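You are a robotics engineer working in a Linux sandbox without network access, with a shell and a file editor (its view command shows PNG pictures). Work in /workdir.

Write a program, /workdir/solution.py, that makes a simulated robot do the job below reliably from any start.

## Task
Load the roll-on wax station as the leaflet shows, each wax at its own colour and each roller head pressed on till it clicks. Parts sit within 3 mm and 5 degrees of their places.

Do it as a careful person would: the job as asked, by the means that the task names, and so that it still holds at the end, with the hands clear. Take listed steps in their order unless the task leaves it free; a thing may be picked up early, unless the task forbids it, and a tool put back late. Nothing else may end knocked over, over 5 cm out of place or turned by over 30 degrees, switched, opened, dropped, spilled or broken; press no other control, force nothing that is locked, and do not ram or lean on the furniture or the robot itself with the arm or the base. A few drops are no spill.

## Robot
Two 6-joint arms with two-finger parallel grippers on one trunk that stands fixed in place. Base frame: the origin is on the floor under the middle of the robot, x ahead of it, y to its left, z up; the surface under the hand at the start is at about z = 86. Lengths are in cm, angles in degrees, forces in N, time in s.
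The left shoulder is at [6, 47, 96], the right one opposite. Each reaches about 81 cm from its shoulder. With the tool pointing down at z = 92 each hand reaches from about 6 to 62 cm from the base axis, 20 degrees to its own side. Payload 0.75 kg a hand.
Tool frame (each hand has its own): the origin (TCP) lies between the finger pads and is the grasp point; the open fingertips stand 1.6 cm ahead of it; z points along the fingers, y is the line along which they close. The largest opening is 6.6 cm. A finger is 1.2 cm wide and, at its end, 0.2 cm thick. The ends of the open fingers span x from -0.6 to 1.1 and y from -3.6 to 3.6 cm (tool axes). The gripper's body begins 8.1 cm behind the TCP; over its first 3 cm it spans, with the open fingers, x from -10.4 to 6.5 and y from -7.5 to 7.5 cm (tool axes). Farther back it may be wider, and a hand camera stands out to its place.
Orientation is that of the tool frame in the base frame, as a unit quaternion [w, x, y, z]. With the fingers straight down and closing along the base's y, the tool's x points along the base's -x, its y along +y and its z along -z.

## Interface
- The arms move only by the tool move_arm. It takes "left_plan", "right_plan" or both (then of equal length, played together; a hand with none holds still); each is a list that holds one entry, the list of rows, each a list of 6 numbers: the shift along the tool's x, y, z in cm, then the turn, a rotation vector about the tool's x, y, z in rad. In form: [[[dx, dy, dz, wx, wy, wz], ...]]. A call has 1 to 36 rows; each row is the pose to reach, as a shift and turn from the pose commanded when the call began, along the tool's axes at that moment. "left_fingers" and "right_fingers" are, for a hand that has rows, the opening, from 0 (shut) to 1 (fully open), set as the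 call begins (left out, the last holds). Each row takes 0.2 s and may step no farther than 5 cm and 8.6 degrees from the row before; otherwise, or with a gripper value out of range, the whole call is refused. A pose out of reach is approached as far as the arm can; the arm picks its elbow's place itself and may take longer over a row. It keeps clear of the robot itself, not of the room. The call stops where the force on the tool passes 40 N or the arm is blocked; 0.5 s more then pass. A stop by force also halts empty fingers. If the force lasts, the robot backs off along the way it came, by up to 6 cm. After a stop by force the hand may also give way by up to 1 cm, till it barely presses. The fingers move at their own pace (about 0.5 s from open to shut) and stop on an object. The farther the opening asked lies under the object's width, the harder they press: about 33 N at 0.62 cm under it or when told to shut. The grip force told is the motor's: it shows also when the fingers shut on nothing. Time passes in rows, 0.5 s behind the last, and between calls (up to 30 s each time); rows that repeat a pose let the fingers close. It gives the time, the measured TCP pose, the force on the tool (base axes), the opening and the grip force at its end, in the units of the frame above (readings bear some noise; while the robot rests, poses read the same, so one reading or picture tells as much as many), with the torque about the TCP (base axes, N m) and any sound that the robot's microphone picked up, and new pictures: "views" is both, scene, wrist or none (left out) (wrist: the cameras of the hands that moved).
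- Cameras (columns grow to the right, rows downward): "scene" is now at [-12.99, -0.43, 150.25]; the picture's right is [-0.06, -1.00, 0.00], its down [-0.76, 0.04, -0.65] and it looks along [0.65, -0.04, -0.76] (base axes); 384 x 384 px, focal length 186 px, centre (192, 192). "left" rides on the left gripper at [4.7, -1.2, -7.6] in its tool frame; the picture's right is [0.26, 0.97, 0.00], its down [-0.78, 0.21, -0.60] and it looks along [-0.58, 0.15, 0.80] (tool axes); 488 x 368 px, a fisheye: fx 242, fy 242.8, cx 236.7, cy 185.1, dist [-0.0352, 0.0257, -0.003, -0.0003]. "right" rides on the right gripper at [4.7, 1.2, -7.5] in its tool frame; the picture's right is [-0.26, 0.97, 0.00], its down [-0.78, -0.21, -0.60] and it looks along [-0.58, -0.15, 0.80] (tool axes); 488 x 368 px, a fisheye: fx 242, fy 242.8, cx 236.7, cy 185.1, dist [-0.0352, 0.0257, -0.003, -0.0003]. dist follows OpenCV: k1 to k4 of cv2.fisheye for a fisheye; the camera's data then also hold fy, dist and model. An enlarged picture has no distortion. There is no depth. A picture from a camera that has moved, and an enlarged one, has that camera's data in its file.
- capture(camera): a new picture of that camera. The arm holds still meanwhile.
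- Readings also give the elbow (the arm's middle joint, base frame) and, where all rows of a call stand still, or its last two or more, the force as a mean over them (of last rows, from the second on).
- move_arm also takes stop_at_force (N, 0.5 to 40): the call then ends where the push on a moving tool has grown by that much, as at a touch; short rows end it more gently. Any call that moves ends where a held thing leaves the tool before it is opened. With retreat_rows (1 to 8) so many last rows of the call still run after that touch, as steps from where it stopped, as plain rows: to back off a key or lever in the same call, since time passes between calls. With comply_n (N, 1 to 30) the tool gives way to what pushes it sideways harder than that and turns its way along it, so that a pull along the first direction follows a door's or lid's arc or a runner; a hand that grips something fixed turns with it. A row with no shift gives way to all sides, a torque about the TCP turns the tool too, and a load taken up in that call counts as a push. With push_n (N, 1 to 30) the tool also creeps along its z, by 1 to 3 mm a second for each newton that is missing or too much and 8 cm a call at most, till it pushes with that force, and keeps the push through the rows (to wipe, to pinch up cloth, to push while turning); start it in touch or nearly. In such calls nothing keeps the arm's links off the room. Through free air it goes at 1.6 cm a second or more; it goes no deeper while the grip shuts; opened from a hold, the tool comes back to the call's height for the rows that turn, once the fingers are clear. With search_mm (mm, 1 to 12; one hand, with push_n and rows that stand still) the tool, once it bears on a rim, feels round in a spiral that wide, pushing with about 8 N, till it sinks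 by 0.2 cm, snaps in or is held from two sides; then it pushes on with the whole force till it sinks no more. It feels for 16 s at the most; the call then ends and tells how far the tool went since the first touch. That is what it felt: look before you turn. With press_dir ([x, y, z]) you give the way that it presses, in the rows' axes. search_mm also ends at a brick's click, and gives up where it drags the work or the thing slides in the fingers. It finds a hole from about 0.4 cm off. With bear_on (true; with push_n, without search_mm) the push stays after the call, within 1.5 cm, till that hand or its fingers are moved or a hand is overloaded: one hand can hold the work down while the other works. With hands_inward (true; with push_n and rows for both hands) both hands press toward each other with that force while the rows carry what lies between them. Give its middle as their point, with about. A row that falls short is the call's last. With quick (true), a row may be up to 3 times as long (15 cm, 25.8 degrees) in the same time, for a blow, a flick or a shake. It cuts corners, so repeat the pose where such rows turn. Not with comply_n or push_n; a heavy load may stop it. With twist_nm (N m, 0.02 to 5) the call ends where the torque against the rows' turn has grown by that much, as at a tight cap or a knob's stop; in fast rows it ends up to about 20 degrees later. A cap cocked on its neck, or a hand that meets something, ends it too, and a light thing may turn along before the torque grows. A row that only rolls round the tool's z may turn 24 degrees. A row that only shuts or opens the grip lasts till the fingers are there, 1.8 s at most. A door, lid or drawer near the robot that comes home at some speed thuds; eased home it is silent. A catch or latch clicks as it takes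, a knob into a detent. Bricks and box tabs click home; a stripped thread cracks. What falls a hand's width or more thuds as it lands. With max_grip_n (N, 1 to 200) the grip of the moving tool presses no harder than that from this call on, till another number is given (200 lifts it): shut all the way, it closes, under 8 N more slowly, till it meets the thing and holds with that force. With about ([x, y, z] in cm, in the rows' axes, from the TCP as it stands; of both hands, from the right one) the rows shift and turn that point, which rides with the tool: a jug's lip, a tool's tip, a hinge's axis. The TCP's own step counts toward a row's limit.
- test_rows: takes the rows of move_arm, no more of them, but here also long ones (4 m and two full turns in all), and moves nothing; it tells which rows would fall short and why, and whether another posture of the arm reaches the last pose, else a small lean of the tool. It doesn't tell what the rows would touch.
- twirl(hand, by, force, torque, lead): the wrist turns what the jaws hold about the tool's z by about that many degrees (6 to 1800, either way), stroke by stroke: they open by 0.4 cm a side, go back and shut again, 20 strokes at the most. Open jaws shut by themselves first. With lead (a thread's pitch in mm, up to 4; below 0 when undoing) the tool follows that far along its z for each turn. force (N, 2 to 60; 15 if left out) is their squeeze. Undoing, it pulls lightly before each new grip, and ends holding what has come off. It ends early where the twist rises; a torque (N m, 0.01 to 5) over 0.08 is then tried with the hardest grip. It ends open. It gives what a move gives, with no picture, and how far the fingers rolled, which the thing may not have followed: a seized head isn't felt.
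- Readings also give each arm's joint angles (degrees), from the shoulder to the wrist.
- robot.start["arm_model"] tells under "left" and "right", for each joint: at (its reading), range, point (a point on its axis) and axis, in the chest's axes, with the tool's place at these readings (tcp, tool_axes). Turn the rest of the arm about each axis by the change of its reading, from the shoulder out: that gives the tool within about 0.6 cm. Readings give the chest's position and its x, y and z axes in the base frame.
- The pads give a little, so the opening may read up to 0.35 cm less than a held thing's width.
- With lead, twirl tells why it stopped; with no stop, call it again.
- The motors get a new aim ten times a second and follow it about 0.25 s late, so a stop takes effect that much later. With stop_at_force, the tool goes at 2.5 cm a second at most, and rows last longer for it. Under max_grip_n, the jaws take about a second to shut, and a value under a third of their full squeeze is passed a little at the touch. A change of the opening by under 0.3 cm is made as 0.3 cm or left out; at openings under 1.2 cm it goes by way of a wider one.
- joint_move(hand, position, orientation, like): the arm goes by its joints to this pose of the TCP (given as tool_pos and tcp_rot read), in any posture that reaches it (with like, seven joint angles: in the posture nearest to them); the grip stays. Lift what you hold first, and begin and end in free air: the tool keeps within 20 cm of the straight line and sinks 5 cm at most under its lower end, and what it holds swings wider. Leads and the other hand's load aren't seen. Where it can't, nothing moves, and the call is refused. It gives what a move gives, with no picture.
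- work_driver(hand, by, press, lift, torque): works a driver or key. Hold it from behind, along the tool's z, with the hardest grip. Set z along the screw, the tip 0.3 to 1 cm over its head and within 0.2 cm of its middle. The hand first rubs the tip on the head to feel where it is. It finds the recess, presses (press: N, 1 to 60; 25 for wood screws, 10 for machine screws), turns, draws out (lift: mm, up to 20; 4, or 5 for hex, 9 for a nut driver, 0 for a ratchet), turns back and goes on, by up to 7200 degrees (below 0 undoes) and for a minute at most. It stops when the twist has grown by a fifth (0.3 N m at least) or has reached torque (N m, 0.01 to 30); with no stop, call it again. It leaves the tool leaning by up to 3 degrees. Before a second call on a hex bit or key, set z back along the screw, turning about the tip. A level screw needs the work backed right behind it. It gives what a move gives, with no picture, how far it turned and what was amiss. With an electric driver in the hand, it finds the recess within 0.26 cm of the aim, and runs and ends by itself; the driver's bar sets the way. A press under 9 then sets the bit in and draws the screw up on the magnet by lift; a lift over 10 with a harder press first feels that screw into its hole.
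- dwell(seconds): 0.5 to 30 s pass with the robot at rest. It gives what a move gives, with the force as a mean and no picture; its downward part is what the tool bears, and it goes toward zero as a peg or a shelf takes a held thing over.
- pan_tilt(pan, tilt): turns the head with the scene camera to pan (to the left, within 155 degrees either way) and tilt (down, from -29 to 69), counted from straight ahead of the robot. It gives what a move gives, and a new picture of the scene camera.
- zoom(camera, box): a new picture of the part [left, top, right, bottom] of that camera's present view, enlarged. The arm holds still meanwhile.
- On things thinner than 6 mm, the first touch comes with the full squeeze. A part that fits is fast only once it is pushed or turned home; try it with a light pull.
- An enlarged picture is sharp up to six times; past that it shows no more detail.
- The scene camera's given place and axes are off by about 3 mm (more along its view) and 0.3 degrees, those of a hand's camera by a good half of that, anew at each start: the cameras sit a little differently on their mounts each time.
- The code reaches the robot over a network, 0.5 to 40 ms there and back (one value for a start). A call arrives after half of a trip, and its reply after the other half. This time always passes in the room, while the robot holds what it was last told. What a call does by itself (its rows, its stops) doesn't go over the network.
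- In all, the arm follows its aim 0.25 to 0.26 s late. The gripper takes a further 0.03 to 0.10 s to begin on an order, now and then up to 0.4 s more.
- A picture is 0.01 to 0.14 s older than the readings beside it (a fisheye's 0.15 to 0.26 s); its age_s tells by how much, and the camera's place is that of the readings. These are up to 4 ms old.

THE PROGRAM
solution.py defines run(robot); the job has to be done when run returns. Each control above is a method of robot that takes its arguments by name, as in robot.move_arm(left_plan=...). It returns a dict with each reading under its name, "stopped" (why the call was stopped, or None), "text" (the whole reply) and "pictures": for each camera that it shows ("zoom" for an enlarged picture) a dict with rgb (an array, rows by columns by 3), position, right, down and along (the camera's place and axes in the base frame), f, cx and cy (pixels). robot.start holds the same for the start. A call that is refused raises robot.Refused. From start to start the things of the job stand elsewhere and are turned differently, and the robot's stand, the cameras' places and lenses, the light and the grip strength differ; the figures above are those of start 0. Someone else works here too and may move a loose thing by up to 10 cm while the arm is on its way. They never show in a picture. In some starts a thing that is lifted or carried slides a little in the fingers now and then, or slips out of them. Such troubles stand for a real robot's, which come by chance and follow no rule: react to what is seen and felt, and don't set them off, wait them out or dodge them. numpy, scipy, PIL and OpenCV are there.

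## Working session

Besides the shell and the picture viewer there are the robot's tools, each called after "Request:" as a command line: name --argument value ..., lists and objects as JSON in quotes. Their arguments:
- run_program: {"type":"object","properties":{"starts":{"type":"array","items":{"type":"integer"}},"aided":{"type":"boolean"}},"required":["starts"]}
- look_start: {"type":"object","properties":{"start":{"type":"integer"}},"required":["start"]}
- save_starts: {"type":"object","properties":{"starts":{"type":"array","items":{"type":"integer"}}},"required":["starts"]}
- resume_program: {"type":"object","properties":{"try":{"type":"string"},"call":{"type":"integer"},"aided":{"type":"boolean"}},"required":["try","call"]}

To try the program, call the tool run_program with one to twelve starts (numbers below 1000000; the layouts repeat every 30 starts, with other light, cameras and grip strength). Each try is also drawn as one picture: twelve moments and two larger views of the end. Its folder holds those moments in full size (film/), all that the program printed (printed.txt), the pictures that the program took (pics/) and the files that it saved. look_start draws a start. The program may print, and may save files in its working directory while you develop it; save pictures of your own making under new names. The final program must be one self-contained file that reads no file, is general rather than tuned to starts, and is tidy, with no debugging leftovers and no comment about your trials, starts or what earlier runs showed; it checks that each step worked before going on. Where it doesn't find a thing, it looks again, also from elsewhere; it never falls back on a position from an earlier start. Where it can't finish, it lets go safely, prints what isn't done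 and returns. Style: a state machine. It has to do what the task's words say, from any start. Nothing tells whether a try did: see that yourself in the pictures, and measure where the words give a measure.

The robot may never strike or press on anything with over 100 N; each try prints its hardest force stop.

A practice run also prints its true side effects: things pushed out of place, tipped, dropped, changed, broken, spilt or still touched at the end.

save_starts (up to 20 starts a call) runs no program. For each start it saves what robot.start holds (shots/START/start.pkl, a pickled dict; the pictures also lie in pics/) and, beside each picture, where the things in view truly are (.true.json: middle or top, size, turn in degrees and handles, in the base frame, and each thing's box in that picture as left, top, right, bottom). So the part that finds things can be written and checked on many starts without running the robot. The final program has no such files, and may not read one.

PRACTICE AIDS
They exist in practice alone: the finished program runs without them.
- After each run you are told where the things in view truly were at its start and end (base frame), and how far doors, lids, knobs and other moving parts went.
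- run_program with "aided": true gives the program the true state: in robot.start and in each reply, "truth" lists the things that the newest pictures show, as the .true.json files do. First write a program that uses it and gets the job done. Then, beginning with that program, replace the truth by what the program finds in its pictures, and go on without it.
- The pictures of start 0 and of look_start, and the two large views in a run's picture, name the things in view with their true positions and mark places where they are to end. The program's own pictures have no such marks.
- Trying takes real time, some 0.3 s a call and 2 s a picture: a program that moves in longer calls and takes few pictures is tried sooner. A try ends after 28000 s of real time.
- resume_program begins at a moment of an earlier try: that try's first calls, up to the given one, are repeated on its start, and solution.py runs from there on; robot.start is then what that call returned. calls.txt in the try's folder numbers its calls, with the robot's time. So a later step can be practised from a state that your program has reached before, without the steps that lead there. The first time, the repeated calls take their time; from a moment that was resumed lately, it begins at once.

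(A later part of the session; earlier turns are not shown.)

```bash
cd /workdir/dev; cat h_job.py
```

```text
# ---------------------------------------------------------------- the job

MOST_MOVES, MOST_TROUBLES, MOST_SEARCHES = 70, 25, 2
AIMS = ((0, 0), (0, 0), (0, 0.1), (0, -0.1), (0.12, 0), (-0.12, 0))     # off a seat's middle, for each attempt
PRESS_LIMITS = (32, 35, 35)     # N, as read, for each attempt


class State(Enum):
    SEARCH = auto()     # find what is missing
    CHECK = auto()      # see that all is where it was
    PLAN = auto()       # choose the next move
    PICK = auto()       # grip the part
    SET_DOWN = auto()   # stand it on a free spot, to be taken anew
    ENTER = auto()      # bring it into the mouth of its seat
    LOWER = auto()      # let it down into the seat
    PRESS = auto()      # press a head home
    RELEASE = auto()    # let go, and see how it sits
    RECOVER = auto()    # get clear after a trouble
    VERIFY = auto()     # look the finished station over, with the hands away
    FINISH = auto()     # take the hands away and report
    DONE = auto()


class Job:
    def __init__(self, robot):
        self.robot, self.scene = robot, Scene(robot)
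        self.move = self.bay = self.due = None
        self.moves = self.attempts = self.troubles = 0
        self.moved_aside = []

    def run(self):
        handlers = {State.SEARCH: self.search, State.CHECK: self.check, State.PLAN: self.plan, State.PICK: self.pick,
                    State.SET_DOWN: self.set_down, State.ENTER: self.enter, State.LOWER: self.lower,
                    State.PRESS: self.press, State.RELEASE: self.release, State.RECOVER: self.recover,
                    State.VERIFY: self.verify, State.FINISH: self.finish}
        state = State.PLAN
        while state is not State.DONE:
            try:
                state = handlers[state]()
            except (Trouble, self.robot.Refused) as trouble:
                print(f"{state.name}: {trouble}")
                self.troubles += 1
                if state is State.PICK:
                    self.scene.failed_grips.append((self.move.arm, self.move.part.world @ self.move.grip.take))
                state = State.RECOVER if self.troubles < MOST_TROUBLES + 3 else State.FINISH

    # ---- deciding

    def search(self):
        self.scene.search()
        return State.PLAN

    def check(self):
        self.scene.check()
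        return State.PLAN

    def plan(self):
        scene = self.scene
        if scene.bases_located:
            scene.adopt_seated()
        due = min(map(len, scene.stacks)) - 1
        if due != self.due:
            self.due, scene.searches = due, 0
        needed = [thing for thing in scene.missing if thing.kind not in ORDER[due + 1:] or thing.last_seen is not None]
        if needed and scene.searches < MOST_SEARCHES:
            return State.SEARCH
        if not scene.bases_located:
            return State.FINISH
        if self.move and self.move.arm.load:
            self.move = Planner(scene, self.move.part).aside(scene.dock.middle)
            return State.SET_DOWN if self.move else State.FINISH
        if due == len(ORDER):
            return State.VERIFY
        if self.moves < MOST_MOVES and self.troubles < MOST_TROUBLES and self.choose_move(ORDER[due]):
            self.moves, self.attempts = self.moves + 1, 0
            return State.PICK
        return State.FINISH

    def choose_move(self, kind):
        """Fills the bays from the far side of the left arm, which keeps its hand clear of the finished ones."""
        scene = self.scene
        bays = sorted((bay for bay in range(3) if scene.next_kind(bay) == kind), key=lambda bay: scene.seat(bay)[1, 3])
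        wanted = []
        for self.bay in bays:
            seat = scene.seat(self.bay)
            squatters = [part for part in scene.loose if part.raised and np.linalg.norm((part.middle - seat[:3, 3])[:2]) < 4]
            for part in squatters or sorted(scene.loose, key=lambda part: -part.middle[1]):
                if scene.suits(part, self.bay):
                    wanted.append(part)
                    self.move = Planner(scene, part).to_seat(seat, MOUTH[kind] - SEAT[kind] + 2)
                else:
                    self.move = Planner(scene, part).aside(seat[:3, 3]) if squatters else None
                if self.move:
                    return True
        return any(self.make_room(part) for part in wanted)

    def make_room(self, part):
        """Chooses a move that takes a neighbour away from a part that no grip can get at."""
        distances = {other: np.linalg.norm(other.middle - part.middle) for other in self.scene.loose if other is not part}
        for neighbour in sorted(distances, key=distances.get):
            if distances[neighbour] < 15 and self.moved_aside.count(neighbour) < 2:
                self.move = Planner(self.scene, neighbour).aside(part.middle)
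                if self.move:
                    self.moved_aside.append(neighbour)
                    return True
        return False

    # ---- taking and setting down

    def approach(self, target, opening=None):
        """Brings the hand over the target, and sees that nothing has been moved meanwhile."""
        self.move.arm.travel(self.scene.room(), target, opening)
        if not self.scene.check():
            raise Trouble("something has been moved")

    def pick(self):
        scene, (_, arm, part, grip, _, final) = self.scene, self.move
        scene.park([other for other in scene.arms if other is not arm])
        if not arm.sightings:
            scene.look_down(arm, part.middle)
        above = shift(z=part.corners[:, 2].max() + 1.6 - apply(part.world @ grip.take, PAD)[2])
        self.approach(above @ part.world @ grip.take, grip.opening)
        planned = part.world
        for doubt in (1.0, 0.6, 0.4):
            if not shown(scene.look(arm, part.corners, [part], doubt)[part], 0.5 * part.strictness):
                scene.lose(part)
                raise Trouble(f"the {part.name} isn't where it was")
            if gap(planned, part.world)[1] > 30:
                raise Trouble(f"the {part.name} lies otherwise than it seemed")
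            off = (arm.tool.T - above @ part.world @ grip.take)[:3, 3]
            if np.linalg.norm(off[:2]) < 0.8 and off[2] < 3.0:
                break
            arm.descend(above @ part.world @ grip.take, rest=1)
        target = part.world @ grip.take
        arm.descend(target)
        for _ in range(3):
            if gap(arm.tool.T, target)[0] > 0.2:
                arm.go(target, 1.0)
        arm.set_fingers(0.0, 5)
        if abs(arm.opening - grip.width + 0.1) > 0.45:
            scene.lose(part)
            raise Trouble(f"missed the {part.name}")
        arm.take(part)
        if not final:
            return State.SET_DOWN
        return self.onward() if self.entered() else State.ENTER

    def set_down(self):
        scene, (_, arm, part, grip, goal, _) = self.scene, self.move
        held = goal @ grip.put @ inv(grip.take)
        held[2, 3] += apply(goal, part.bulk)[:, 2].min() - apply(held, part.bulk)[:, 2].min()
        self.approach(arm.tool_for(shift(z=1.5) @ held))
        for doubt in (1.0, 0.4):
            scene.look(arm, np.r_[part.corners, apply(held, part.bulk)], [], doubt)
            far = part.world[2, 3] - held[2, 3] > 5
            arm.descend(arm.tool_for(shift(z=1.2) @ held), rest=1)
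            if not far:
                break
        arm.touch_down(arm.tool_for(held), 1.5)
        self.let_go(shift(*(part.world - held)[:2, 3]) @ goal)
        return State.CHECK

    def let_go(self, landed):
        """Eases off, opens the fingers, lifts the hand, and sees where the part has come to rest."""
        scene, arm, part = self.scene, self.move.arm, self.move.part
        arm.go(shift(z=0.03) @ arm.tool.T, free=False)
        arm.set_fingers(self.move.grip.opening, 4)
        part.parent, part.T, arm.load = None, landed, None
        arm.rise(max(1.0, part.corners[:, 2].max() + 2.2 - apply(arm.tool.T, PAD)[2]))
        if belied(scene.look(arm, part.corners, [part], 0.6)[part], 0.5) and not part.clicked:
            scene.lose(part)
        scene.adopt_seated()

    # ---- assembling

    def over_seat(self, heights, above=0.0):
        """The pose of the part on the axis of its seat."""
        T = shift(z=above) @ self.scene.seat(self.bay, heights)
        return T if T[:3, 0] @ self.move.goal[:3, 0] > 0 else T @ HALF_TURN

    def off_seat(self, heights):
        return (self.move.part.world - self.over_seat(heights))[:3, 3]

    def entered(self):
        off = self.off_seat(MOUTH)
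        return off[2] < -0.2 and np.linalg.norm(off[:2]) < 0.5 and self.move.part.upright

    def onward(self):
        return State.PRESS if self.move.part.kind == "head" else State.LOWER

    def look_at_seat(self, doubt):
        _, arm, part, *_ = self.move
        stack, near = self.scene.stacks[self.bay], box((-3, 3), (-2, 2), (-1, 3))
        points = np.r_[apply(self.over_seat(MOUTH, -3), near)[1::2], apply(part.world, near)]
        tally = self.scene.look(arm, points, [stack[0], stack[:3][-1]], doubt)
        shares = [(tally[part], 0.5), (backing(tally, stack[0]), 0.45), (tally[stack[-1]], 0 if stack[-1].clicked else 0.3)]
        if any(belied(counts, share * part.strictness) for counts, share in shares):
            part.false_alarms += 1
            raise Trouble(f"the {part.name} or its seat isn't where it should be")

    def enter(self):
        arm, part = self.move.arm, self.move.part
        if self.attempts == len(AIMS):
            raise Trouble(f"the {part.name} doesn't go in")
        aim, self.attempts = shift(*AIMS[self.attempts]), self.attempts + 1
        if self.attempts == 1:
            self.approach(arm.tool_for(self.over_seat(FIRST_TOUCH, 1.5)))
            self.look_at_seat(1.0)
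        arm.descend(arm.tool_for(self.over_seat(FIRST_TOUCH if self.attempts % 2 else MOUTH, 0.6)), 0.9, rest=1)
        self.look_at_seat(0.4)
        mouth = self.over_seat(MOUTH) @ aim
        for _ in range(5):
            arm.go(arm.tool_for(shift(z=0.3) @ mouth), 0.4)
            if np.abs(part.world - mouth)[:2, 3].max() < 0.04:
                break
        arm.go(arm.tool_for(shift(z=-0.45) @ mouth), 0.3, free=False)
        for _ in range(4):
            if self.off_seat(MOUTH)[2] > -0.35 and arm.force[2] < 12:
                arm.steer(arm.tool_for(mouth))
        return self.onward() if self.entered() else State.ENTER

    def lower(self):
        arm = self.move.arm
        for above in (4.0, 1.0):
            if self.off_seat(SEAT)[2] > above + 1:
                arm.go(arm.tool_for(self.over_seat(SEAT, above)), 1.2, free=False)
        if arm.touch_down(arm.tool_for(self.over_seat(SEAT)), 0.9) and abs(self.off_seat(SEAT)[2]) < 0.35:
            return State.RELEASE
        return State.ENTER

    def press(self):
        """Builds up the push in small steps that keep the head on the refill's axis, till it has clicked home."""
        arm, part = self.move.arm, self.move.part
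        for limit in PRESS_LIMITS:
            for _ in range(22):
                height = self.off_seat(SEAT)[2]
                if arm.force[2] > limit or height < -0.8 or part.clicked and height < 0.03 and arm.force[2] > 22:
                    break
                arm.steer(arm.tool_for(self.over_seat(SEAT)))
            if part.clicked:
                return State.RELEASE
            arm.go(arm.tool_for(self.over_seat(SEAT, self.off_seat(SEAT)[2] + 0.05)), free=False)
            self.look_at_seat(0.4)
            if not self.entered():
                raise Trouble(f"the {part.name} has slipped off its refill")
        part.clicked = abs(self.off_seat(SEAT)[2]) < 0.2
        if not part.clicked:
            raise Trouble(f"the {part.name} doesn't click home")
        return State.RELEASE

    def release(self):
        for thing in self.scene.things:
            thing.false_alarms = 0
        self.let_go(self.over_seat(SEAT))
        return State.CHECK

    # ---- troubles, and the end

    def recover(self):
        scene = self.scene
        if self.move is None:
            return State.PLAN
        _, arm, part, grip, _, final = self.move
        arm.set_fingers(None, 2)
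        if arm.load and part.clicked:
            return State.RELEASE
        if arm.load and arm.opening < 0.6:
            scene.lose(part)
            arm.load = None
        if arm.load:
            arm.rise(3.0 + (max(0.0, -self.off_seat(FIRST_TOUCH)[2]) if final and self.entered() else 0.0))
        else:
            if arm.opening > 0.6:
                arm.set_fingers(max(grip.opening, arm.opening + 0.6), 4)
            arm.rise(4.0)
        scene.park(scene.arms)
        return State.CHECK

    def verify(self):
        self.scene.park(self.scene.arms)
        if not self.scene.check():
            raise Trouble("something is out of place")
        return State.FINISH

    def finish(self):
        scene = self.scene
        for arm in scene.arms:
            if arm.load:
                with suppress(Trouble, self.robot.Refused):
                    arm.touch_down(arm.tool.T, arm.lowest - TABLE)
                with suppress(Trouble, self.robot.Refused):
                    arm.set_fingers(arm.opening + 1.2, 4)
                    scene.lose(arm.load)
                arm.load = None
            with suppress(Trouble, self.robot.Refused):
                scene.park([arm])
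        undone = [f"{colour} {kind}" for colour, stack in zip(COLOURS, scene.stacks) for kind in ORDER[len(stack) - 1:]]
        print("Not done: " + ", ".join(undone) if undone else "The wax station is loaded.")
        return State.DONE


def run(robot):
    Job(robot).run()
```

```bash
cd /workdir/dev; cat g_scene.py
```

```text
# ---------------------------------------------------------------- keeping track of the table

ORDER = ("heater", "refill", "head", "cover")
# Heights of a part's underside in the frame of what carries it: at the first touch, at the mouth, and at rest.
FIRST_TOUCH = {"heater": 3.4, "refill": 9.8, "head": 11.18, "cover": 2.8}
MOUTH = {"heater": 3.4, "refill": 9.8, "head": 11.18, "cover": 1.57}
SEAT = {"heater": 1.42, "refill": 1.58, "head": 10.35, "cover": 0.45}
COUNTER = np.array([(18.0, -52.0), (62.0, 58.0)])       # the part of it that the hands reach
STANDING = spread(0.25, 0.25, 0.02, 0.2, 0.2, 3.0)
FIRM = spread(0.1, 0.1, 0.03, 0.1, 0.1, 0.4)
SETTLING = spread(0.2, 0.2, 0.4, 0.8, 0.8, 2.0)
PROPPED = spread(0.3, 0.3, 0.3, 2.5, 2.5, 3.0)
NESTED = spread(0.06, 0.06, 0.05, 0.4, 0.4, 0.8)
TOOL = spread(0.3, 0.3, 0.3, 0.7, 0.7, 0.7)
NEAR = (6, 4, 3)                                        # px within which edges are sought
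# How a load may have moved in the fingers: its drop and spread, the poses to try, and how much must speak for it.
SHIFTS_IN_HAND = ((0.0, spread(0.12, 0.04, 0.12, 0.6, 1.5, 0.6), 0, 0),
                  (0.0, spread(0.15, 0.04, 0.15, 0.6, 2.0, 0.6), 300, 5),
                  (1.0, spread(0.15, 0.04, 0.6, 0.6, 2.0, 0.6), 600, 8),
                  (0.0, spread(0.8, 0.04, 0.8, 0.6, 12.0, 0.6), 2000, 20))


def shown(counts, share=0.6):
    """Whether the counts of edge points (found and due, by view) show a thing: all together, or clearly in one view."""
    found, due = counts.T
    return found.sum() > share * due.sum() + 8 or (found > (share + 0.1) * due + 8).any()


def belied(counts, share=0.55):
    """Whether a thing should show but doesn't."""
    found, due = counts.sum(0)
    return found < share * due - 8 and not shown(counts)


def merit(counts, share=0.5):
    """How much speaks for a fit. A view that shows nothing may be blinded, and weighs little."""
    found, due = counts.T
    return np.maximum(found - share * due, -0.1 * due).sum()


def found_share(counts):
    found, due = counts.sum(0)
    return found / (due + 8)


def restore_poses(poses):
    for frame, T in poses.items():
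        frame.T = T


def backing(tally, thing):
    """The counts of a thing, with those of the parts that it carries."""
    return sum(counts for body, counts in tally.items() if body.rides_on(thing))


def bare(views, head):
    """Whether a head shows as vivid as the refill under it; through a cover it looks pale."""
    for view in views:
        front = 1.08 * np.sign(apply(inv(head.world), view.camera.world[:3, 3])[1])
        above, below = (view.saturation(apply(head.world, box(np.linspace(-1.8, 1.8, 9), [front], [z]))) for z in (0.8, -0.6))
        if above and below and above > 0.7 * below:
            return True
    return False


class Scene:
    """The arms, the things on the table, and the looking that keeps their poses true."""

    def __init__(self, robot):
        self.robot = robot
        self.arms = [Arm(robot, side) for side in ("left", "right")]
        self.lens = robot.start["pictures"]["scene"]
        self.camera = Frame(camera_pose(self.lens))
        self.dock, self.tray = Thing("dock"), Thing("tray")
        self.parts = [Thing(kind, colour if kind in ("refill", "head") else "")
                      for kind in ("refill", "heater", "head", "cover") for colour in COLOURS]
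        self.stacks = [[self.dock] for _ in COLOURS]
        self.first_views, self.failed_grips = [], []
        self.levelled = False
        self.searches = 0           # for what is missing now

    @property
    def things(self):
        return [thing for thing in [self.dock, self.tray] + self.parts
                if thing.located and (self.dock.located or not thing.rides_on(self.dock))]

    @property
    def loose(self):
        return [part for part in self.parts if part.located and part.parent is None]

    @property
    def missing(self):
        return [thing for thing in [self.dock, self.tray] + self.parts if not thing.located]

    @property
    def bases_located(self):
        return self.dock.located and self.tray.located

    @property
    def thorough(self):
        return self.searches > 1

    def with_riders(self, thing):
        return [thing] + [part for part in self.parts if part.rides_on(thing) and part is not thing]

    def room(self, without=None):
        held = [arm.load for arm in self.arms]
        return Room(self.dock, self.tray, [part for part in self.parts if part.located and part not in held + [without]])

    def hidden(self, points, without):
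        eye = self.camera.T[:3, 3]
        return np.any([thing.hides(eye, points) for thing in self.things if thing is not without], axis=0)

    def next_kind(self, bay):
        return (ORDER + (None,))[len(self.stacks[bay]) - 1]

    def suits(self, part, bay):
        return part.kind == self.next_kind(bay) and part.colour in ("", COLOURS[bay])

    def seat(self, bay, heights=SEAT):
        """The pose of a bay's next part, at one of the heights of its kind."""
        kind = self.next_kind(bay)
        across = ((bay - 1) * BAY_PITCH, BAY_Y) if kind == "heater" else (0, 0)
        return self.stacks[bay][-1].world @ shift(*across, heights[kind])

    def adopt_seated(self):
        """Counts loose parts that sit in their places as assembled."""
        for part, bay in product(self.loose, range(3)):
            if self.suits(part, bay):
                seat = min(self.seat(bay), self.seat(bay) @ HALF_TURN, key=lambda T: gap(T, part.world)[1])
                distance, angle = gap(seat, part.world)
                if part.clicked or part.kind != "head" and distance < 0.45 and angle < 6:
                    part.parent = self.stacks[bay][-1]
                    part.T = part.home = inv(part.parent.world) @ seat
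                    self.stacks[bay].append(part)

    def lose(self, thing):
        thing.attach(None)
        thing.located, thing.last_seen, self.searches = False, thing.middle, 0
        for stack in self.stacks:
            if stack[-1] is thing and thing is not self.dock:
                stack.pop()

    def prior(self, thing):
        if thing.kind not in ORDER:
            return thing.settled(TABLE), FIRM
        if thing.rides_on(self.dock):
            return thing.home, NESTED
        return thing.T.copy(), thing.own(SETTLING if thing.raised else PROPPED if self.on_rim(thing) else STANDING)

    def on_rim(self, part):
        return np.ptp(self.floor(part.corners)) > 0

    # ---- pictures

    def turn_head(self, pan):
        correction = inv(camera_pose(self.lens)) @ self.camera.T
        self.lens = self.robot.pan_tilt(pan=pan, tilt=40)["pictures"]["scene"]
        self.camera.T = camera_pose(self.lens) @ correction

    def view(self, picture, camera):
        return View(picture, camera, [frame for arm in self.arms for frame in [arm.tool, *arm.fingers, *arm.links]])

    def zoom(self, points, arm=None):
        """An enlarged view of the points, from the scene camera or from a hand."""
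        name, lens, camera, least = (arm.side, arm.lens, arm.camera, 220) if arm else ("scene", self.lens, self.camera, 64)
        whole = View(lens, camera)
        pixels = whole.pixels(np.array(points))
        low, high = pixels.min(0), pixels.max(0)
        side = min(max(least, 1.15 * (high - low).max()), whole.size.min())
        corner = np.clip((low + high - side) / 2, 0, whole.size - side)
        reply = self.robot.zoom(camera=name, box=np.r_[corner, corner + side].round().astype(int).tolist())
        return self.view(reply["pictures"]["zoom"], camera)

    def strips(self, area, width):
        """Views of the scene camera that cover an area in strips."""
        (near, right), (far, left) = area
        cuts = np.linspace(right, left, int((left - right) / width) + 2)
        return [self.zoom(box((near, far), ys, [TABLE]) + box([far - 4], ys, [TABLE + 12])).frozen()
                for ys in zip(cuts, cuts[1:])]

    @staticmethod
    def area(points, margin):
        points = np.reshape(points, (-1, 3))[:, :2]
        return np.clip([points.min(0) - margin, points.max(0) + margin], *COUNTER)

    def look(self, arm, points, movers, doubt=1.0):
        """Finds the tool, its load and the movers anew. Returns each thing's count of edge points."""
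        views = [self.zoom(points, arm), self.zoom(points)]
        things, load = self.things, arm.load
        fixed = [thing for thing in things if thing is not load]
        priors = {**{thing: self.prior(thing) for thing in movers}, arm.tool: (arm.tool.T.copy(), doubt * TOOL)}
        if doubt > 0.5:
            sweep(views, fixed + arm.fingers, things, arm.tool, doubt * TOOL, (8, 4), 600)
        for part in set(movers) & set(self.loose):
            sweep(views, [part], things, part, priors[part][1], (8, 4), 300)
        tally = self.fit_with_load(views, arm, priors) if load else refine(views, things + arm.fingers, things, priors, NEAR)
        arm.sighted(tally)
        for part in set(movers) & set(self.loose):
            if part.kind == "cover" and not part.raised and found_share(tally[part]) < 0.78:
                tally[part] = self.tell_stance(views, part, tally[part])
        return tally

    def fit(self, views, thing, start, sigma):
        """Fits a thing, with what it carries, from a rough pose. Returns its counts."""
        thing.T, bodies = start, self.with_riders(thing)
        blockers = list({*self.things, *bodies})
        sweep(views, bodies, blockers, thing, sigma, (4, 2), 400)
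        return backing(refine(views, bodies, blockers, {thing: (start, 2 * sigma)}, (5, 4, 3)), thing)

    def tell_stance(self, views, cover, counts):
        """A cover looks much the same on any side. Takes another stance if that fits clearly better."""
        floor = self.floor(cover.middle[None])[0]
        spot, R = shift(*cover.middle[:2], floor), cover.settled(floor)[:3, :3]
        fits = [(found_share(counts) + 0.12, counts, cover.T)]
        for angle in (90, 180):
            cover.T = spot @ cover.resting(R @ rot("x", angle))
            counts = self.fit(views, cover, cover.T, cover.own(1.5 * STANDING))
            fits.append((found_share(counts), counts, cover.T))
        _, counts, cover.T = max(fits, key=lambda fit: fit[0])
        return counts

    def fit_with_load(self, views, arm, priors):
        """Fits all with the load where it was gripped, unless it has clearly slid down or been knocked."""
        arm.plumb_hold()
        things, start, fits = self.things, {frame: frame.T for frame in [*priors, arm.hold]}, []
        for drop, sigma, count, handicap in SHIFTS_IN_HAND:
            restore_poses(start)
            arm.hold.T = expected = arm.hold.T @ shift(z=drop)
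            if count:
                sweep(views, [arm.load], things, arm.hold, sigma, (8, 4), count)
            tally = refine(views, things + arm.fingers, things, {**priors, arm.hold: (expected, sigma)}, NEAR)
            fits.append((merit(sum(tally.values()), 0.5) - handicap, tally, {frame: frame.T for frame in start}))
        _, tally, poses = max(fits, key=lambda fit: fit[0])
        restore_poses(poses)
        return tally

    def check(self):
        """Looks whether all is where it was, and counts what isn't as missing. Returns whether all was."""
        things = self.things
        views = self.strips(self.area([thing.corners for thing in things], 1), 28)
        poses = {thing: thing.T for thing in things if thing.parent is None}
        tally = refine(views, things, things, {thing: self.prior(thing) for thing in poses})
        restore_poses(poses)            # one camera tells distances poorly
        gone = [thing for thing in poses if belied(backing(tally, thing), 0.55 * thing.strictness)]
        if self.dock.located and self.dock not in gone:
            gone += [top for *below, top in self.stacks if below and not top.clicked
                     and (bare(views, top.parent) if top.kind == "cover" else belied(tally[top], 0.3 * top.strictness))]
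        for thing in gone:
            self.lose(thing)
        return not gone

    # ---- searching

    def park(self, arms, aside=38):
        for arm in arms:
            target = tool_down((24, aside * np.sign(arm.shoulder[1]), TABLE + 31), 0, 0)
            if gap(arm.tool.T, target)[0] < 4:
                continue
            if self.missing:            # it may stand anywhere
                arm.rise(max(0.0, TABLE + (20 if arm.sightings else 29) - arm.lowest))
            if arm.sightings:
                arm.travel(self.room(), target)
            else:
                arm.follow(swung(arm.shoulder, arm.tool.T, target))

    def calibrate_mount(self, arm, view):
        """The hand's camera sits a little off its given place; the fingers in its picture tell how far."""
        fingers = Frame(np.eye(4), [Hull(finger_corners(s, arm.opening, False)) for s in (1, -1)], arm.tool)
        given, sigma = arm.camera.T.copy(), spread(0.15, 0.15, 0.2, 0.2, 0.2, 0.2)
        sweep([view], [fingers], [], arm.camera, 1.3 * sigma, (4, 2), 500)
        refine([view], [fingers], [], {arm.camera: (given, sigma)}, (5, 3))

    def look_down(self, arm, point):
        """A view from high above the point. It also shows how far the arm's readings are off."""
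        self.park([other for other in self.arms if other is not arm])
        work = np.r_[self.dock.corners, self.tray.corners]
        point = np.clip(point, work.min(0), work.max(0) - (0, 6, 0))
        way = unit((point - arm.shoulder) * (1, 1, 0))
        stands = np.array([tool_down(np.r_[point[:2], TABLE + 24] - back * way, np.degrees(np.arctan2(way[1], way[0])), 6)
                           for back in range(6, 45)])
        arm.travel(self.room(), stands[(strain(arm.shoulder, stands) < 2).argmax()], None if arm.load else FULL_OPENING)
        picture = self.robot.capture(camera=arm.side)["pictures"][arm.side]
        view, things, read = self.view(picture, arm.camera), self.things, arm.tool.T.copy()
        sigma = 2 * TOOL if arm.sightings else spread(1.2, 1.2, 1, 3, 3, 3)
        if not arm.sightings:
            self.calibrate_mount(arm, View(picture, arm.camera))
        for part in (1, 0.5):
            sweep([view], things, things, arm.tool, part * sigma, (10, 5, 3), 3000)
        arm.sighted(refine([view], things, things, {arm.tool: (read, 1.6 * sigma)}))
        return view.frozen()

    def floor(self, points):
        heights = np.full(len(points), TABLE)
        for base, top in ((self.tray, TRAY_FLOOR), (self.dock, TABLE + self.dock.size[2])):
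            if base.located:
                heights[(np.abs(apply(inv(base.T), points)[:, :2]) < base.size[:2] / 2).all(1)] = top
        return heights

    def hits(self, views, thing, area):
        """Poses in the area at which the thing may rest, the likeliest first."""
        masks, bodies = [view.unexplained(self.things) for view in views], self.with_riders(thing)
        step = 0.3 + thing.size.max() / 40
        count = {"dock": 1, "tray": 1, "head": 4, "cover": 4 if self.thorough else 1}.get(thing.kind, 3)
        stances = list(STANCES.values())[:count]
        rests = []
        for stance in stances:
            radius = np.linalg.norm(apply(thing.resting(stance), thing.bulk)[:, :2], axis=1).max()
            period = 180 if abs(stance[2, 2]) > 0.5 and thing.kind != "dock" else 360
            rests += [thing.resting(rot("z", yaw) @ stance) for yaw in np.arange(0, period, np.degrees(1.3 * step / radius))]
        grid, hits = step * np.array(list(product(range(-10, 10), range(-10, 10), [0]))), []
        for x, y in product(*[np.arange(low, high, 20 * step) + 10 * step for low, high in area.T]):
            places = grid[(grid[:, :2] + (x, y) < area[1] + step).all(1)] + (x, y, 0)
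            places[:, 2] = self.floor(places)
            pixels = [view.pixels(places + UP) for view in views]
            near = [k for k, view in enumerate(views) if view.inside(pixels[k]).any()]
            if not near or thing.colour and max(look_up(views[k].cue(thing.colour) * masks[k], pixels[k]).max() for k in near) < 0.6:
                continue
            for rest in rests:
                thing.T = shift(x, y, TABLE) @ rest
                scores = scan([views[k] for k in near], [masks[k] for k in near], bodies, places - (x, y, TABLE), 0.6 * step)
                hits.append((scores.max(), shift(*places[scores.argmax()]) @ rest))
        return [T for _, T in sorted(hits, key=lambda hit: -hit[0])]

    def collides(self, thing):
        points = 0.7 * apply(thing.world, fill(thing.bulk, 1.0)) + 0.3 * thing.middle
        return any(other.shape[0].hull.distance(apply(inv(other.world), points)).min() < -0.1
                   for other in self.things if other.kind in ORDER and not other.rides_on(thing))

    def in_background(self, part):
        """Whether what was taken for a part on the bare table was there already in the first pictures."""
        if self.floor(part.middle[None])[0] > TABLE:
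            return False
        T = part.T
        counts = refine(self.first_views, [part], [part], {part: (T, part.own(STANDING))}, (4, 3))[part]
        part.T = T
        return shown(counts, 0.45)

    def find(self, views, thing, hits):
        """Fits a thing at the best of the hits and at the seats that it suits, and keeps the best fit if it is good."""
        tries = []
        for thing.T in hits:
            if len(tries) < 6 and all(distance > 1.5 or 25 < angle < 155 for distance, angle in (gap(thing.T, T) for T in tries)):
                tries += [] if self.collides(thing) else [thing.T]
        seats = [self.seat(bay, heights) for bay in range(3) for heights in (SEAT, MOUTH)
                 if thing.last_seen is not None and self.suits(thing, bay)
                 and not (thing.kind == "cover" and bare(views, self.stacks[bay][-1]))]
        best = (0, None)
        lying = spread(0.4, 0.4, 0.03 if self.levelled else 0.4, 0.2, 0.2, 40 / thing.size.max())
        for k, thing.T in enumerate(tries + seats):
            propped = thing.kind in ORDER and self.on_rim(thing)
            sigma = NESTED if k >= len(tries) else thing.own(SETTLING if thing.raised else PROPPED if propped else lying)
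            share = 0.45 if k >= len(tries) or thing.kind not in ORDER else 0.6       # these are partly hidden
            counts = self.fit(views, thing, thing.T, sigma)
            if merit(counts, share - 0.1) > best[0] and shown(counts, share) and not self.collides(thing):
                if thing.kind not in ORDER or not self.in_background(thing):
                    best = merit(counts, share - 0.1), thing.T
        if best[0] > 0:
            thing.T, thing.located = best[1], True
            in_place = thing.last_seen is not None and np.linalg.norm(thing.middle - thing.last_seen) < 0.8
            thing.false_alarms = thing.false_alarms + 1 if in_place else 0

    def find_missing(self, views, kinds):
        hits = {}
        for thing in self.missing:
            if thing.kind in kinds:
                if thing.name not in hits:
                    hits[thing.name] = self.hits(views, thing, COUNTER if self.thorough else self.likely_area(thing))
                self.find(views, thing, hits[thing.name])

    def likely_area(self, thing):
        places = [other.last_seen for other in self.missing if other.name == thing.name and other.last_seen is not None]
        if places and thing is not self.tray:
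            return self.area(places, 16)
        return self.area(self.tray.corners, 0) if thing.kind in ORDER else COUNTER

    def search(self):
        """Looks for all that is missing: from the scene camera, then from above with the hands.

        A second search is thorough: it covers the whole counter, with the head turned and the hands in other places.
        """
        self.searches += 1
        self.park(self.arms, 48 if self.thorough else 38)
        self.turn_head(12 if self.thorough else 4)
        if not self.bases_located:
            views = self.strips(COUNTER, 40)
            self.find_missing(views, ("dock", "tray"))
            if self.bases_located and not self.levelled:
                self.level_camera(views)
                self.first_views = views
        if not (self.bases_located and self.missing):
            return
        areas = [COUNTER if self.thorough else self.likely_area(part) for part in self.missing]
        views = self.strips(np.array([np.min(areas, (0, 1)), np.max(areas, (0, 1))]), 24)
        self.find_missing(views, ("refill", "heater"))
        if not any(arm.sightings for arm in self.arms):
            self.level_camera(views + [self.zoom(self.dock.corners)])
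        for ahead, aside in ((-4, 24), (8, 20)) if self.thorough else ((0, 9), (10, 9)):
            if self.missing:
                middle = np.r_[self.likely_area(self.missing[0]).mean(0), TABLE]
                views += [self.look_down(arm, middle + (ahead, aside * np.sign(arm.shoulder[1]), 0)) for arm in self.arms[::-1]]
                self.find_missing(views, ORDER)

    def level_camera(self, views):
        """Corrects the scene camera's pose by the known sizes of the things on the level table."""
        things, priors = self.things, {self.camera: (self.camera.T.copy(), spread(0.3, 0.3, 0.8, 0.35, 0.35, 0.35))}
        for thing in things:
            floor = self.floor(thing.middle[None])[0] if thing.kind in ORDER else TABLE
            priors[thing] = thing.settled(floor), thing.own(spread(1, 1, 0.01, 0.05, 0.05, 3))
        refine(views, things, things, priors, (8, 8, 5, 3))
        self.levelled = True
```

```bash
cd /workdir; cat dev/c_vision.py | head -270
```

```text
# ---------------------------------------------------------------- fitting models to pictures

HUES = {"honey": (46, 15, 0.17), "rose": (340, 28, 0.05), "azulene": (206, 22, 0.15)}   # hue, range, least saturation
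TINTS = {"honey label": (0.5, 0.5, -1), "rose label": (0.7, -1, 0.3), "azulene label": (-1, 0, 1)}
BRIGHTER_BY = {"white": 30, "clear": 20, "hole": -30, "dark": -50, "any": 30, "faint": 20}
PALE = ("white", "clear", "any", "faint")               # edges that may be lost in glare


class Frame:
    """A pose, relative to a parent frame, with the shape that sits there."""

    def __init__(self, T, shape=(), parent=None, name=""):
        self.T, self.shape, self.parent, self.name = T, shape, parent, name

    @property
    def world(self):
        return self.T if self.parent is None else self.parent.world @ self.T

    def rides_on(self, other):
        return self is other or (self.parent is not None and self.parent.rides_on(other))

    def attach(self, parent):
        world = self.world
        self.parent, self.T = parent, world if parent is None else inv(parent.world) @ world

    def hides(self, eye, points):
        back = inv(self.world)
        eye, points = apply(back, eye), apply(back, points)
        hidden = np.zeros(len(points), bool)
        for solid in self.shape:
            hidden |= solid.hides(eye, points)
        return hidden


class View:
    """A picture, the frames of its camera and of the robot's parts in the way, and the cue maps drawn from it."""

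    def __init__(self, picture, camera, in_the_way=()):
        self.camera, self.in_the_way = camera, in_the_way
        self.rgb = cv2.GaussianBlur(picture["rgb"].astype(np.float32), (0, 0), 0.8)
        self.size = np.array(self.rgb.shape[1::-1])
        self.f = np.array([picture["f"], picture.get("fy", picture["f"])])
        self.middle = np.array([picture["cx"], picture["cy"]]) - 0.5
        self.dist = picture.get("dist")
        self.maps = {}

    def frozen(self):
        """The view, kept as it is when the arms move on."""
        self.in_the_way = [Frame(frame.world, frame.shape) for frame in self.in_the_way]
        if self.camera.parent:
            self.camera = Frame(self.camera.world)
        return self

    def project(self, points):
        """Pixels of points that are given in the camera's frame."""
        if self.dist is None:
            return points[..., :2] / np.maximum(points[..., 2:], 0.5) * self.f + self.middle
        radius = np.maximum(np.linalg.norm(points[..., :2], axis=-1, keepdims=True), 1e-9)
        angle = np.minimum(np.arctan2(radius, points[..., 2:]), 1.6)
        bent = angle * (1 + sum(k * angle ** (2 * n + 2) for n, k in enumerate(self.dist)))
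        return points[..., :2] / radius * bent * self.f + self.middle

    def pixels(self, points):
        return self.project(apply(inv(self.camera.world), points))

    def inside(self, pixels, border=3):
        ok = ((pixels > border) & (pixels < self.size - 1 - border)).all(-1)
        if self.dist is not None:
            ok &= np.linalg.norm(pixels - self.middle, axis=-1) < 225
        return ok

    def saturation(self, points):
        """The median saturation at the points, or None if the robot or the picture's border hides most of them."""
        seen = self.inside(self.pixels(points))
        for frame in self.in_the_way:
            seen &= ~frame.hides(self.camera.world[:3, 3], points)
        if seen.mean() < 0.6:
            return None
        colours = look_up(self.rgb, self.pixels(points[seen]))
        return np.median(np.ptp(colours, axis=1) / (colours.max(1) + 1))

    def unexplained(self, bodies):
        """A map that is 0 on the bodies, apart from broad ones that others may stand on."""
        mask = np.ones(self.rgb.shape[:2], np.float32)
        for body in bodies:
            for solid in body.shape:
                rings = [np.c_[solid.ring + 0.3 * solid.normals, np.full(len(solid.ring), z)] for z in solid.zs]
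                pixels = self.pixels(apply(body.world @ solid.at, np.concatenate(rings)))
                if solid.half.max() < 10 and self.inside(pixels).any():
                    cv2.fillConvexPoly(mask, cv2.convexHull(pixels.round().astype(np.int32)), 0.0)
        return mask

    def cue(self, name, blur=0):
        """A map that is higher, by about 1, on the inner side of edges of that kind."""
        if (name, blur) not in self.maps:
            self.maps[name, blur] = cv2.GaussianBlur(self.cue(name), (0, 0), blur) if blur else self.draw_cue(name)
        return self.maps[name, blur]

    def draw_cue(self, name):
        if name in HUES:
            hue, saturation, value = np.moveaxis(cv2.cvtColor(self.rgb / 255, cv2.COLOR_RGB2HSV), 2, 0)
            middle, width, least = HUES[name]
            off = np.abs((hue - middle + 180) % 360 - 180)
            vivid = np.sqrt(ramp(saturation * ramp(value, 0.1, 0.35), least, least + 0.3))
            cue = (1 - ramp(off, width, width + 8)) * vivid
        elif name in TINTS:
            cue = self.rgb @ TINTS[name] / 15
        else:
            cue = self.rgb.min(2) / BRIGHTER_BY[name]
        return cue.astype(np.float32)


def look_up(image, pixels):
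    flat = pixels.reshape(-1, pixels.shape[-2], 2).astype(np.float32)
    values = cv2.remap(image, flat, None, cv2.INTER_LINEAR, borderMode=cv2.BORDER_REPLICATE)
    return values.reshape(pixels.shape[:-1] + image.shape[2:])


class Edges:
    """The model edges of some bodies that one view should show; a sketch has a few of them, in the picture or not."""

    def __init__(self, view, bodies, blockers, sketch=False):
        self.view = view
        camera = view.camera.world
        eye = camera[:3, 3]
        rows = [(np.zeros((0, 3)),) * 3 + (np.zeros(0, str), np.zeros(0, int))]
        for k, body in enumerate(bodies):
            T = body.world
            for solid in body.shape:
                for p, t, o, cue in solid.edges(apply(inv(T), eye), T[2, :3]):
                    rows.append((apply(T, p), t @ T[:3, :3].T, o @ T[:3, :3].T, np.full(len(p), cue), np.full(len(p), k)))
        points, tangents, outward, cues, owners = (np.concatenate(column) for column in zip(*rows))
        if sketch:
            seen = np.arange(len(points)) % (len(points) // (40 + 30 * len(bodies)) + 1) == 0
        else:
            seen = view.inside(view.pixels(points)) & ((points - eye) @ camera[:3, 2] > 1.0)
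        for blocker in blockers if sketch else [*blockers, *view.in_the_way]:
            test = seen.copy()
            if len(blocker.shape) == 1 and blocker in bodies:
                test &= owners != bodies.index(blocker)
            seen[test] = ~blocker.hides(eye, points[test])
        pixels = view.pixels(points)
        along = unit(view.pixels(points + 0.02 * tangents) - pixels)
        normals = np.c_[-along[:, 1], along[:, 0]]
        normals *= np.sign(((view.pixels(points + 0.02 * outward) - pixels) * normals).sum(1))[:, None]
        self.bodies, self.points, self.cues, self.owners = bodies, points[seen], cues[seen], owners[seen]
        self.pixels, self.normals = pixels[seen], normals[seen]
        self.scale = view.f[0] / np.linalg.norm(self.points - eye, axis=1)

    def __len__(self):
        return len(self.points)

    def jacobian(self, frames):
        """How the pixels move with a small shift and turn of each of the frames."""
        slopes = np.stack([(self.view.pixels(self.points + 0.01 * e) - self.pixels) / 0.01 for e in np.eye(3)], -1)
        blocks = []
        for frame in frames:
            sign = np.array([body.rides_on(frame) for body in self.bodies], float)[self.owners]
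            sign -= self.view.camera.rides_on(frame)
            T = frame.world
            axes, arms = T[:3, :3].T, self.points - T[:3, 3]
            motion = np.concatenate([np.broadcast_to(axes, (len(self), 3, 3)), np.cross(axes, arms[:, None])], 1)
            blocks.append(sign[:, None, None] * slopes @ motion.transpose(0, 2, 1))
        return np.concatenate(blocks, 2)

    def contrast(self, pixels, reach):
        """How well edges at these pixels (..., n, 2) would fit, from what lies reach pixels to their sides."""
        score = np.zeros(pixels.shape[:-1], np.float32)
        for cue in set(self.cues):
            on = self.cues == cue
            image, step = self.view.cue(cue, round(reach / 2, 1)), reach * self.normals[on]
            fall = look_up(image, pixels[..., on, :] - step) - look_up(image, pixels[..., on, :] + step)
            score[..., on] = 0.4 * np.minimum(np.abs(fall), 1) if cue in ("any", "faint") else np.clip(fall, -0.3, 1)
        return score * self.view.inside(pixels, 0)

    def in_glare(self):
        sides = look_up(self.view.rgb, np.array([self.pixels + k * self.normals for k in (-3, 3)]))
        return (sides.min((0, 2)) > 243) & np.isin(self.cues, PALE)

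    def candidates(self, reach):
        """Offsets along the normals at which the picture has a fitting edge, and their worth."""
        offsets = np.arange(-reach - 3, reach + 4.0)
        lines = self.pixels[:, None] + offsets[:, None] * self.normals[:, None]
        aside = 1.2 * np.c_[-self.normals[:, 1], self.normals[:, 0]][:, None]
        colour = sum(look_up(self.view.rgb, lines + k * aside) for k in (-1, 0, 1)) / 3
        slope = np.linalg.norm(colour[:, 2:] - colour[:, :-2], axis=2) / 2
        before, peak, after = slope[:, 1:-3], slope[:, 2:-2], slope[:, 3:-1]
        worth = peak ** 2 / (peak ** 2 + 4.0 ** 2) * (peak > before) * (peak >= after) * self.view.inside(lines[:, 3:-3], 1)
        for cue in set(self.cues):
            on = self.cues == cue
            profile = look_up(self.view.cue(cue), lines[on])
            fall = profile[:, :-6] - profile[:, 6:]
            worth[on] *= 0.5 if cue in ("any", "faint") else 0.03 + ramp(fall, 0.05, 0.6)
        exact = offsets[3:-3] + 0.5 * np.clip((after - before) / np.maximum(2 * peak - before - after, 1e-6), -1, 1)
        best = np.argsort(-worth, axis=1)[:, :4]
        return np.take_along_axis(exact, best, 1), np.take_along_axis(worth, best, 1)


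def scan(views, masks, bodies, shifts, reach):
    """The mean contrast on the bodies' edges for each of the shifts, from what lies reach cm to their sides."""
    total, shown = 0.0, 0
    for view, mask in zip(views, masks):
        edges = Edges(view, bodies, bodies, sketch=True)
        pixels = view.pixels(edges.points + shifts[:, None])
        total += (edges.contrast(pixels, round(reach * edges.scale.mean() + 0.5)) * look_up(mask, pixels)).mean(1)
        shown += view.inside(pixels, 0).mean(1)
    return total / np.maximum(shown, 1)


def sweep(views, bodies, blockers, frame, sigma, reaches=(6, 3), count=1500):
    """Moves a frame to the pose nearby at which the edges meet most contrast. Returns the mean contrast."""
    random, score = np.random.default_rng(0), 0.0
    edges = [e for e in (Edges(view, bodies, blockers) for view in views) if len(e)]
    if not edges:
        return score
    slopes = [e.jacobian([frame]).astype(np.float32) for e in edges]
    trials = np.vstack([np.zeros(6), random.normal(size=(count, 6)) * sigma])
    for reach in [reaches[0]] + list(reaches) + [reaches[-1]]:
        scores = sum(e.contrast(e.pixels + (J @ trials.T).transpose(2, 0, 1), reach).sum(1) for e, J in zip(edges, slopes))
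        scores = scores / sum(map(len, edges))
        order = np.argsort(-scores + 0.002 * ((trials / sigma) ** 2).sum(1))[:count // 30]
        best, score = trials[order], scores[order[0]]
        noise = random.multivariate_normal(np.zeros(6), 0.3 * np.cov(best.T) + np.diag(0.03 * sigma) ** 2, count // 2)
        trials = np.vstack([best, best[(len(best) * random.random(len(noise)) ** 2).astype(int)] + noise])
    frame.T = frame.T @ from_vector(best[0])
    return score


def refine(views, bodies, blockers, priors, reaches=(8, 5, 3)):
    """Fits frames to the edges in the views. priors maps each frame to its expected pose and spread.

    Returns, for each body and view, how many of its edge points were found and how many should show.
    """
    frames = list(priors)
    stiffness = np.concatenate([priors[f][1] for f in frames]) ** -2.0
    for reach in reaches:
        edges = [e for e in (Edges(view, bodies, blockers) for view in views) if len(e)]
        if not edges:
            return {body: np.zeros((len(views), 2)) for body in bodies}
        J = np.concatenate([np.einsum("ni,nij->nj", e.normals, e.jacobian(frames)) for e in edges])
        offsets, worth = (np.concatenate(column) for column in zip(*[e.candidates(reach + 2) for e in edges]))
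        noise = np.concatenate([np.hypot(0.45, 0.025 * e.scale) for e in edges])
        away = np.concatenate([to_vector(inv(priors[f][0]) @ f.T) for f in frames])
        step = np.zeros(len(away))
        for width in reach * np.array([0.6, 0.5, 0.4, 0.3, 0.25, 0.2, 0.2]):
            miss = offsets - (J @ step)[:, None]
            share = worth * np.exp(-0.5 * (miss / np.hypot(width, noise)[:, None]) ** 2)
            share /= share.sum(1, keepdims=True) + 0.15
            weight = share.sum(1) / noise ** 2 / 4
            normal = (J.T * weight) @ J + np.diag(stiffness)
            step += np.linalg.solve(normal, J.T @ ((share * miss).sum(1) / noise ** 2 / 4) - stiffness * (away + step))
        for k, frame in enumerate(frames):
            frame.T = frame.T @ from_vector(step[6 * k:6 * k + 6])
    found = (worth * (np.abs(miss) < 2.2 * noise[:, None])).max(1) > 0.2
    due = found | ~np.concatenate([e.in_glare() for e in edges])
    counts = np.zeros((len(bodies), len(views), 2))
    owners, sources = np.concatenate([(e.owners, np.full(len(e), views.index(e.view))) for e in edges], 1)
    np.add.at(counts, (owners, sources), np.c_[found, due])
    return dict(zip(bodies, counts))
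```

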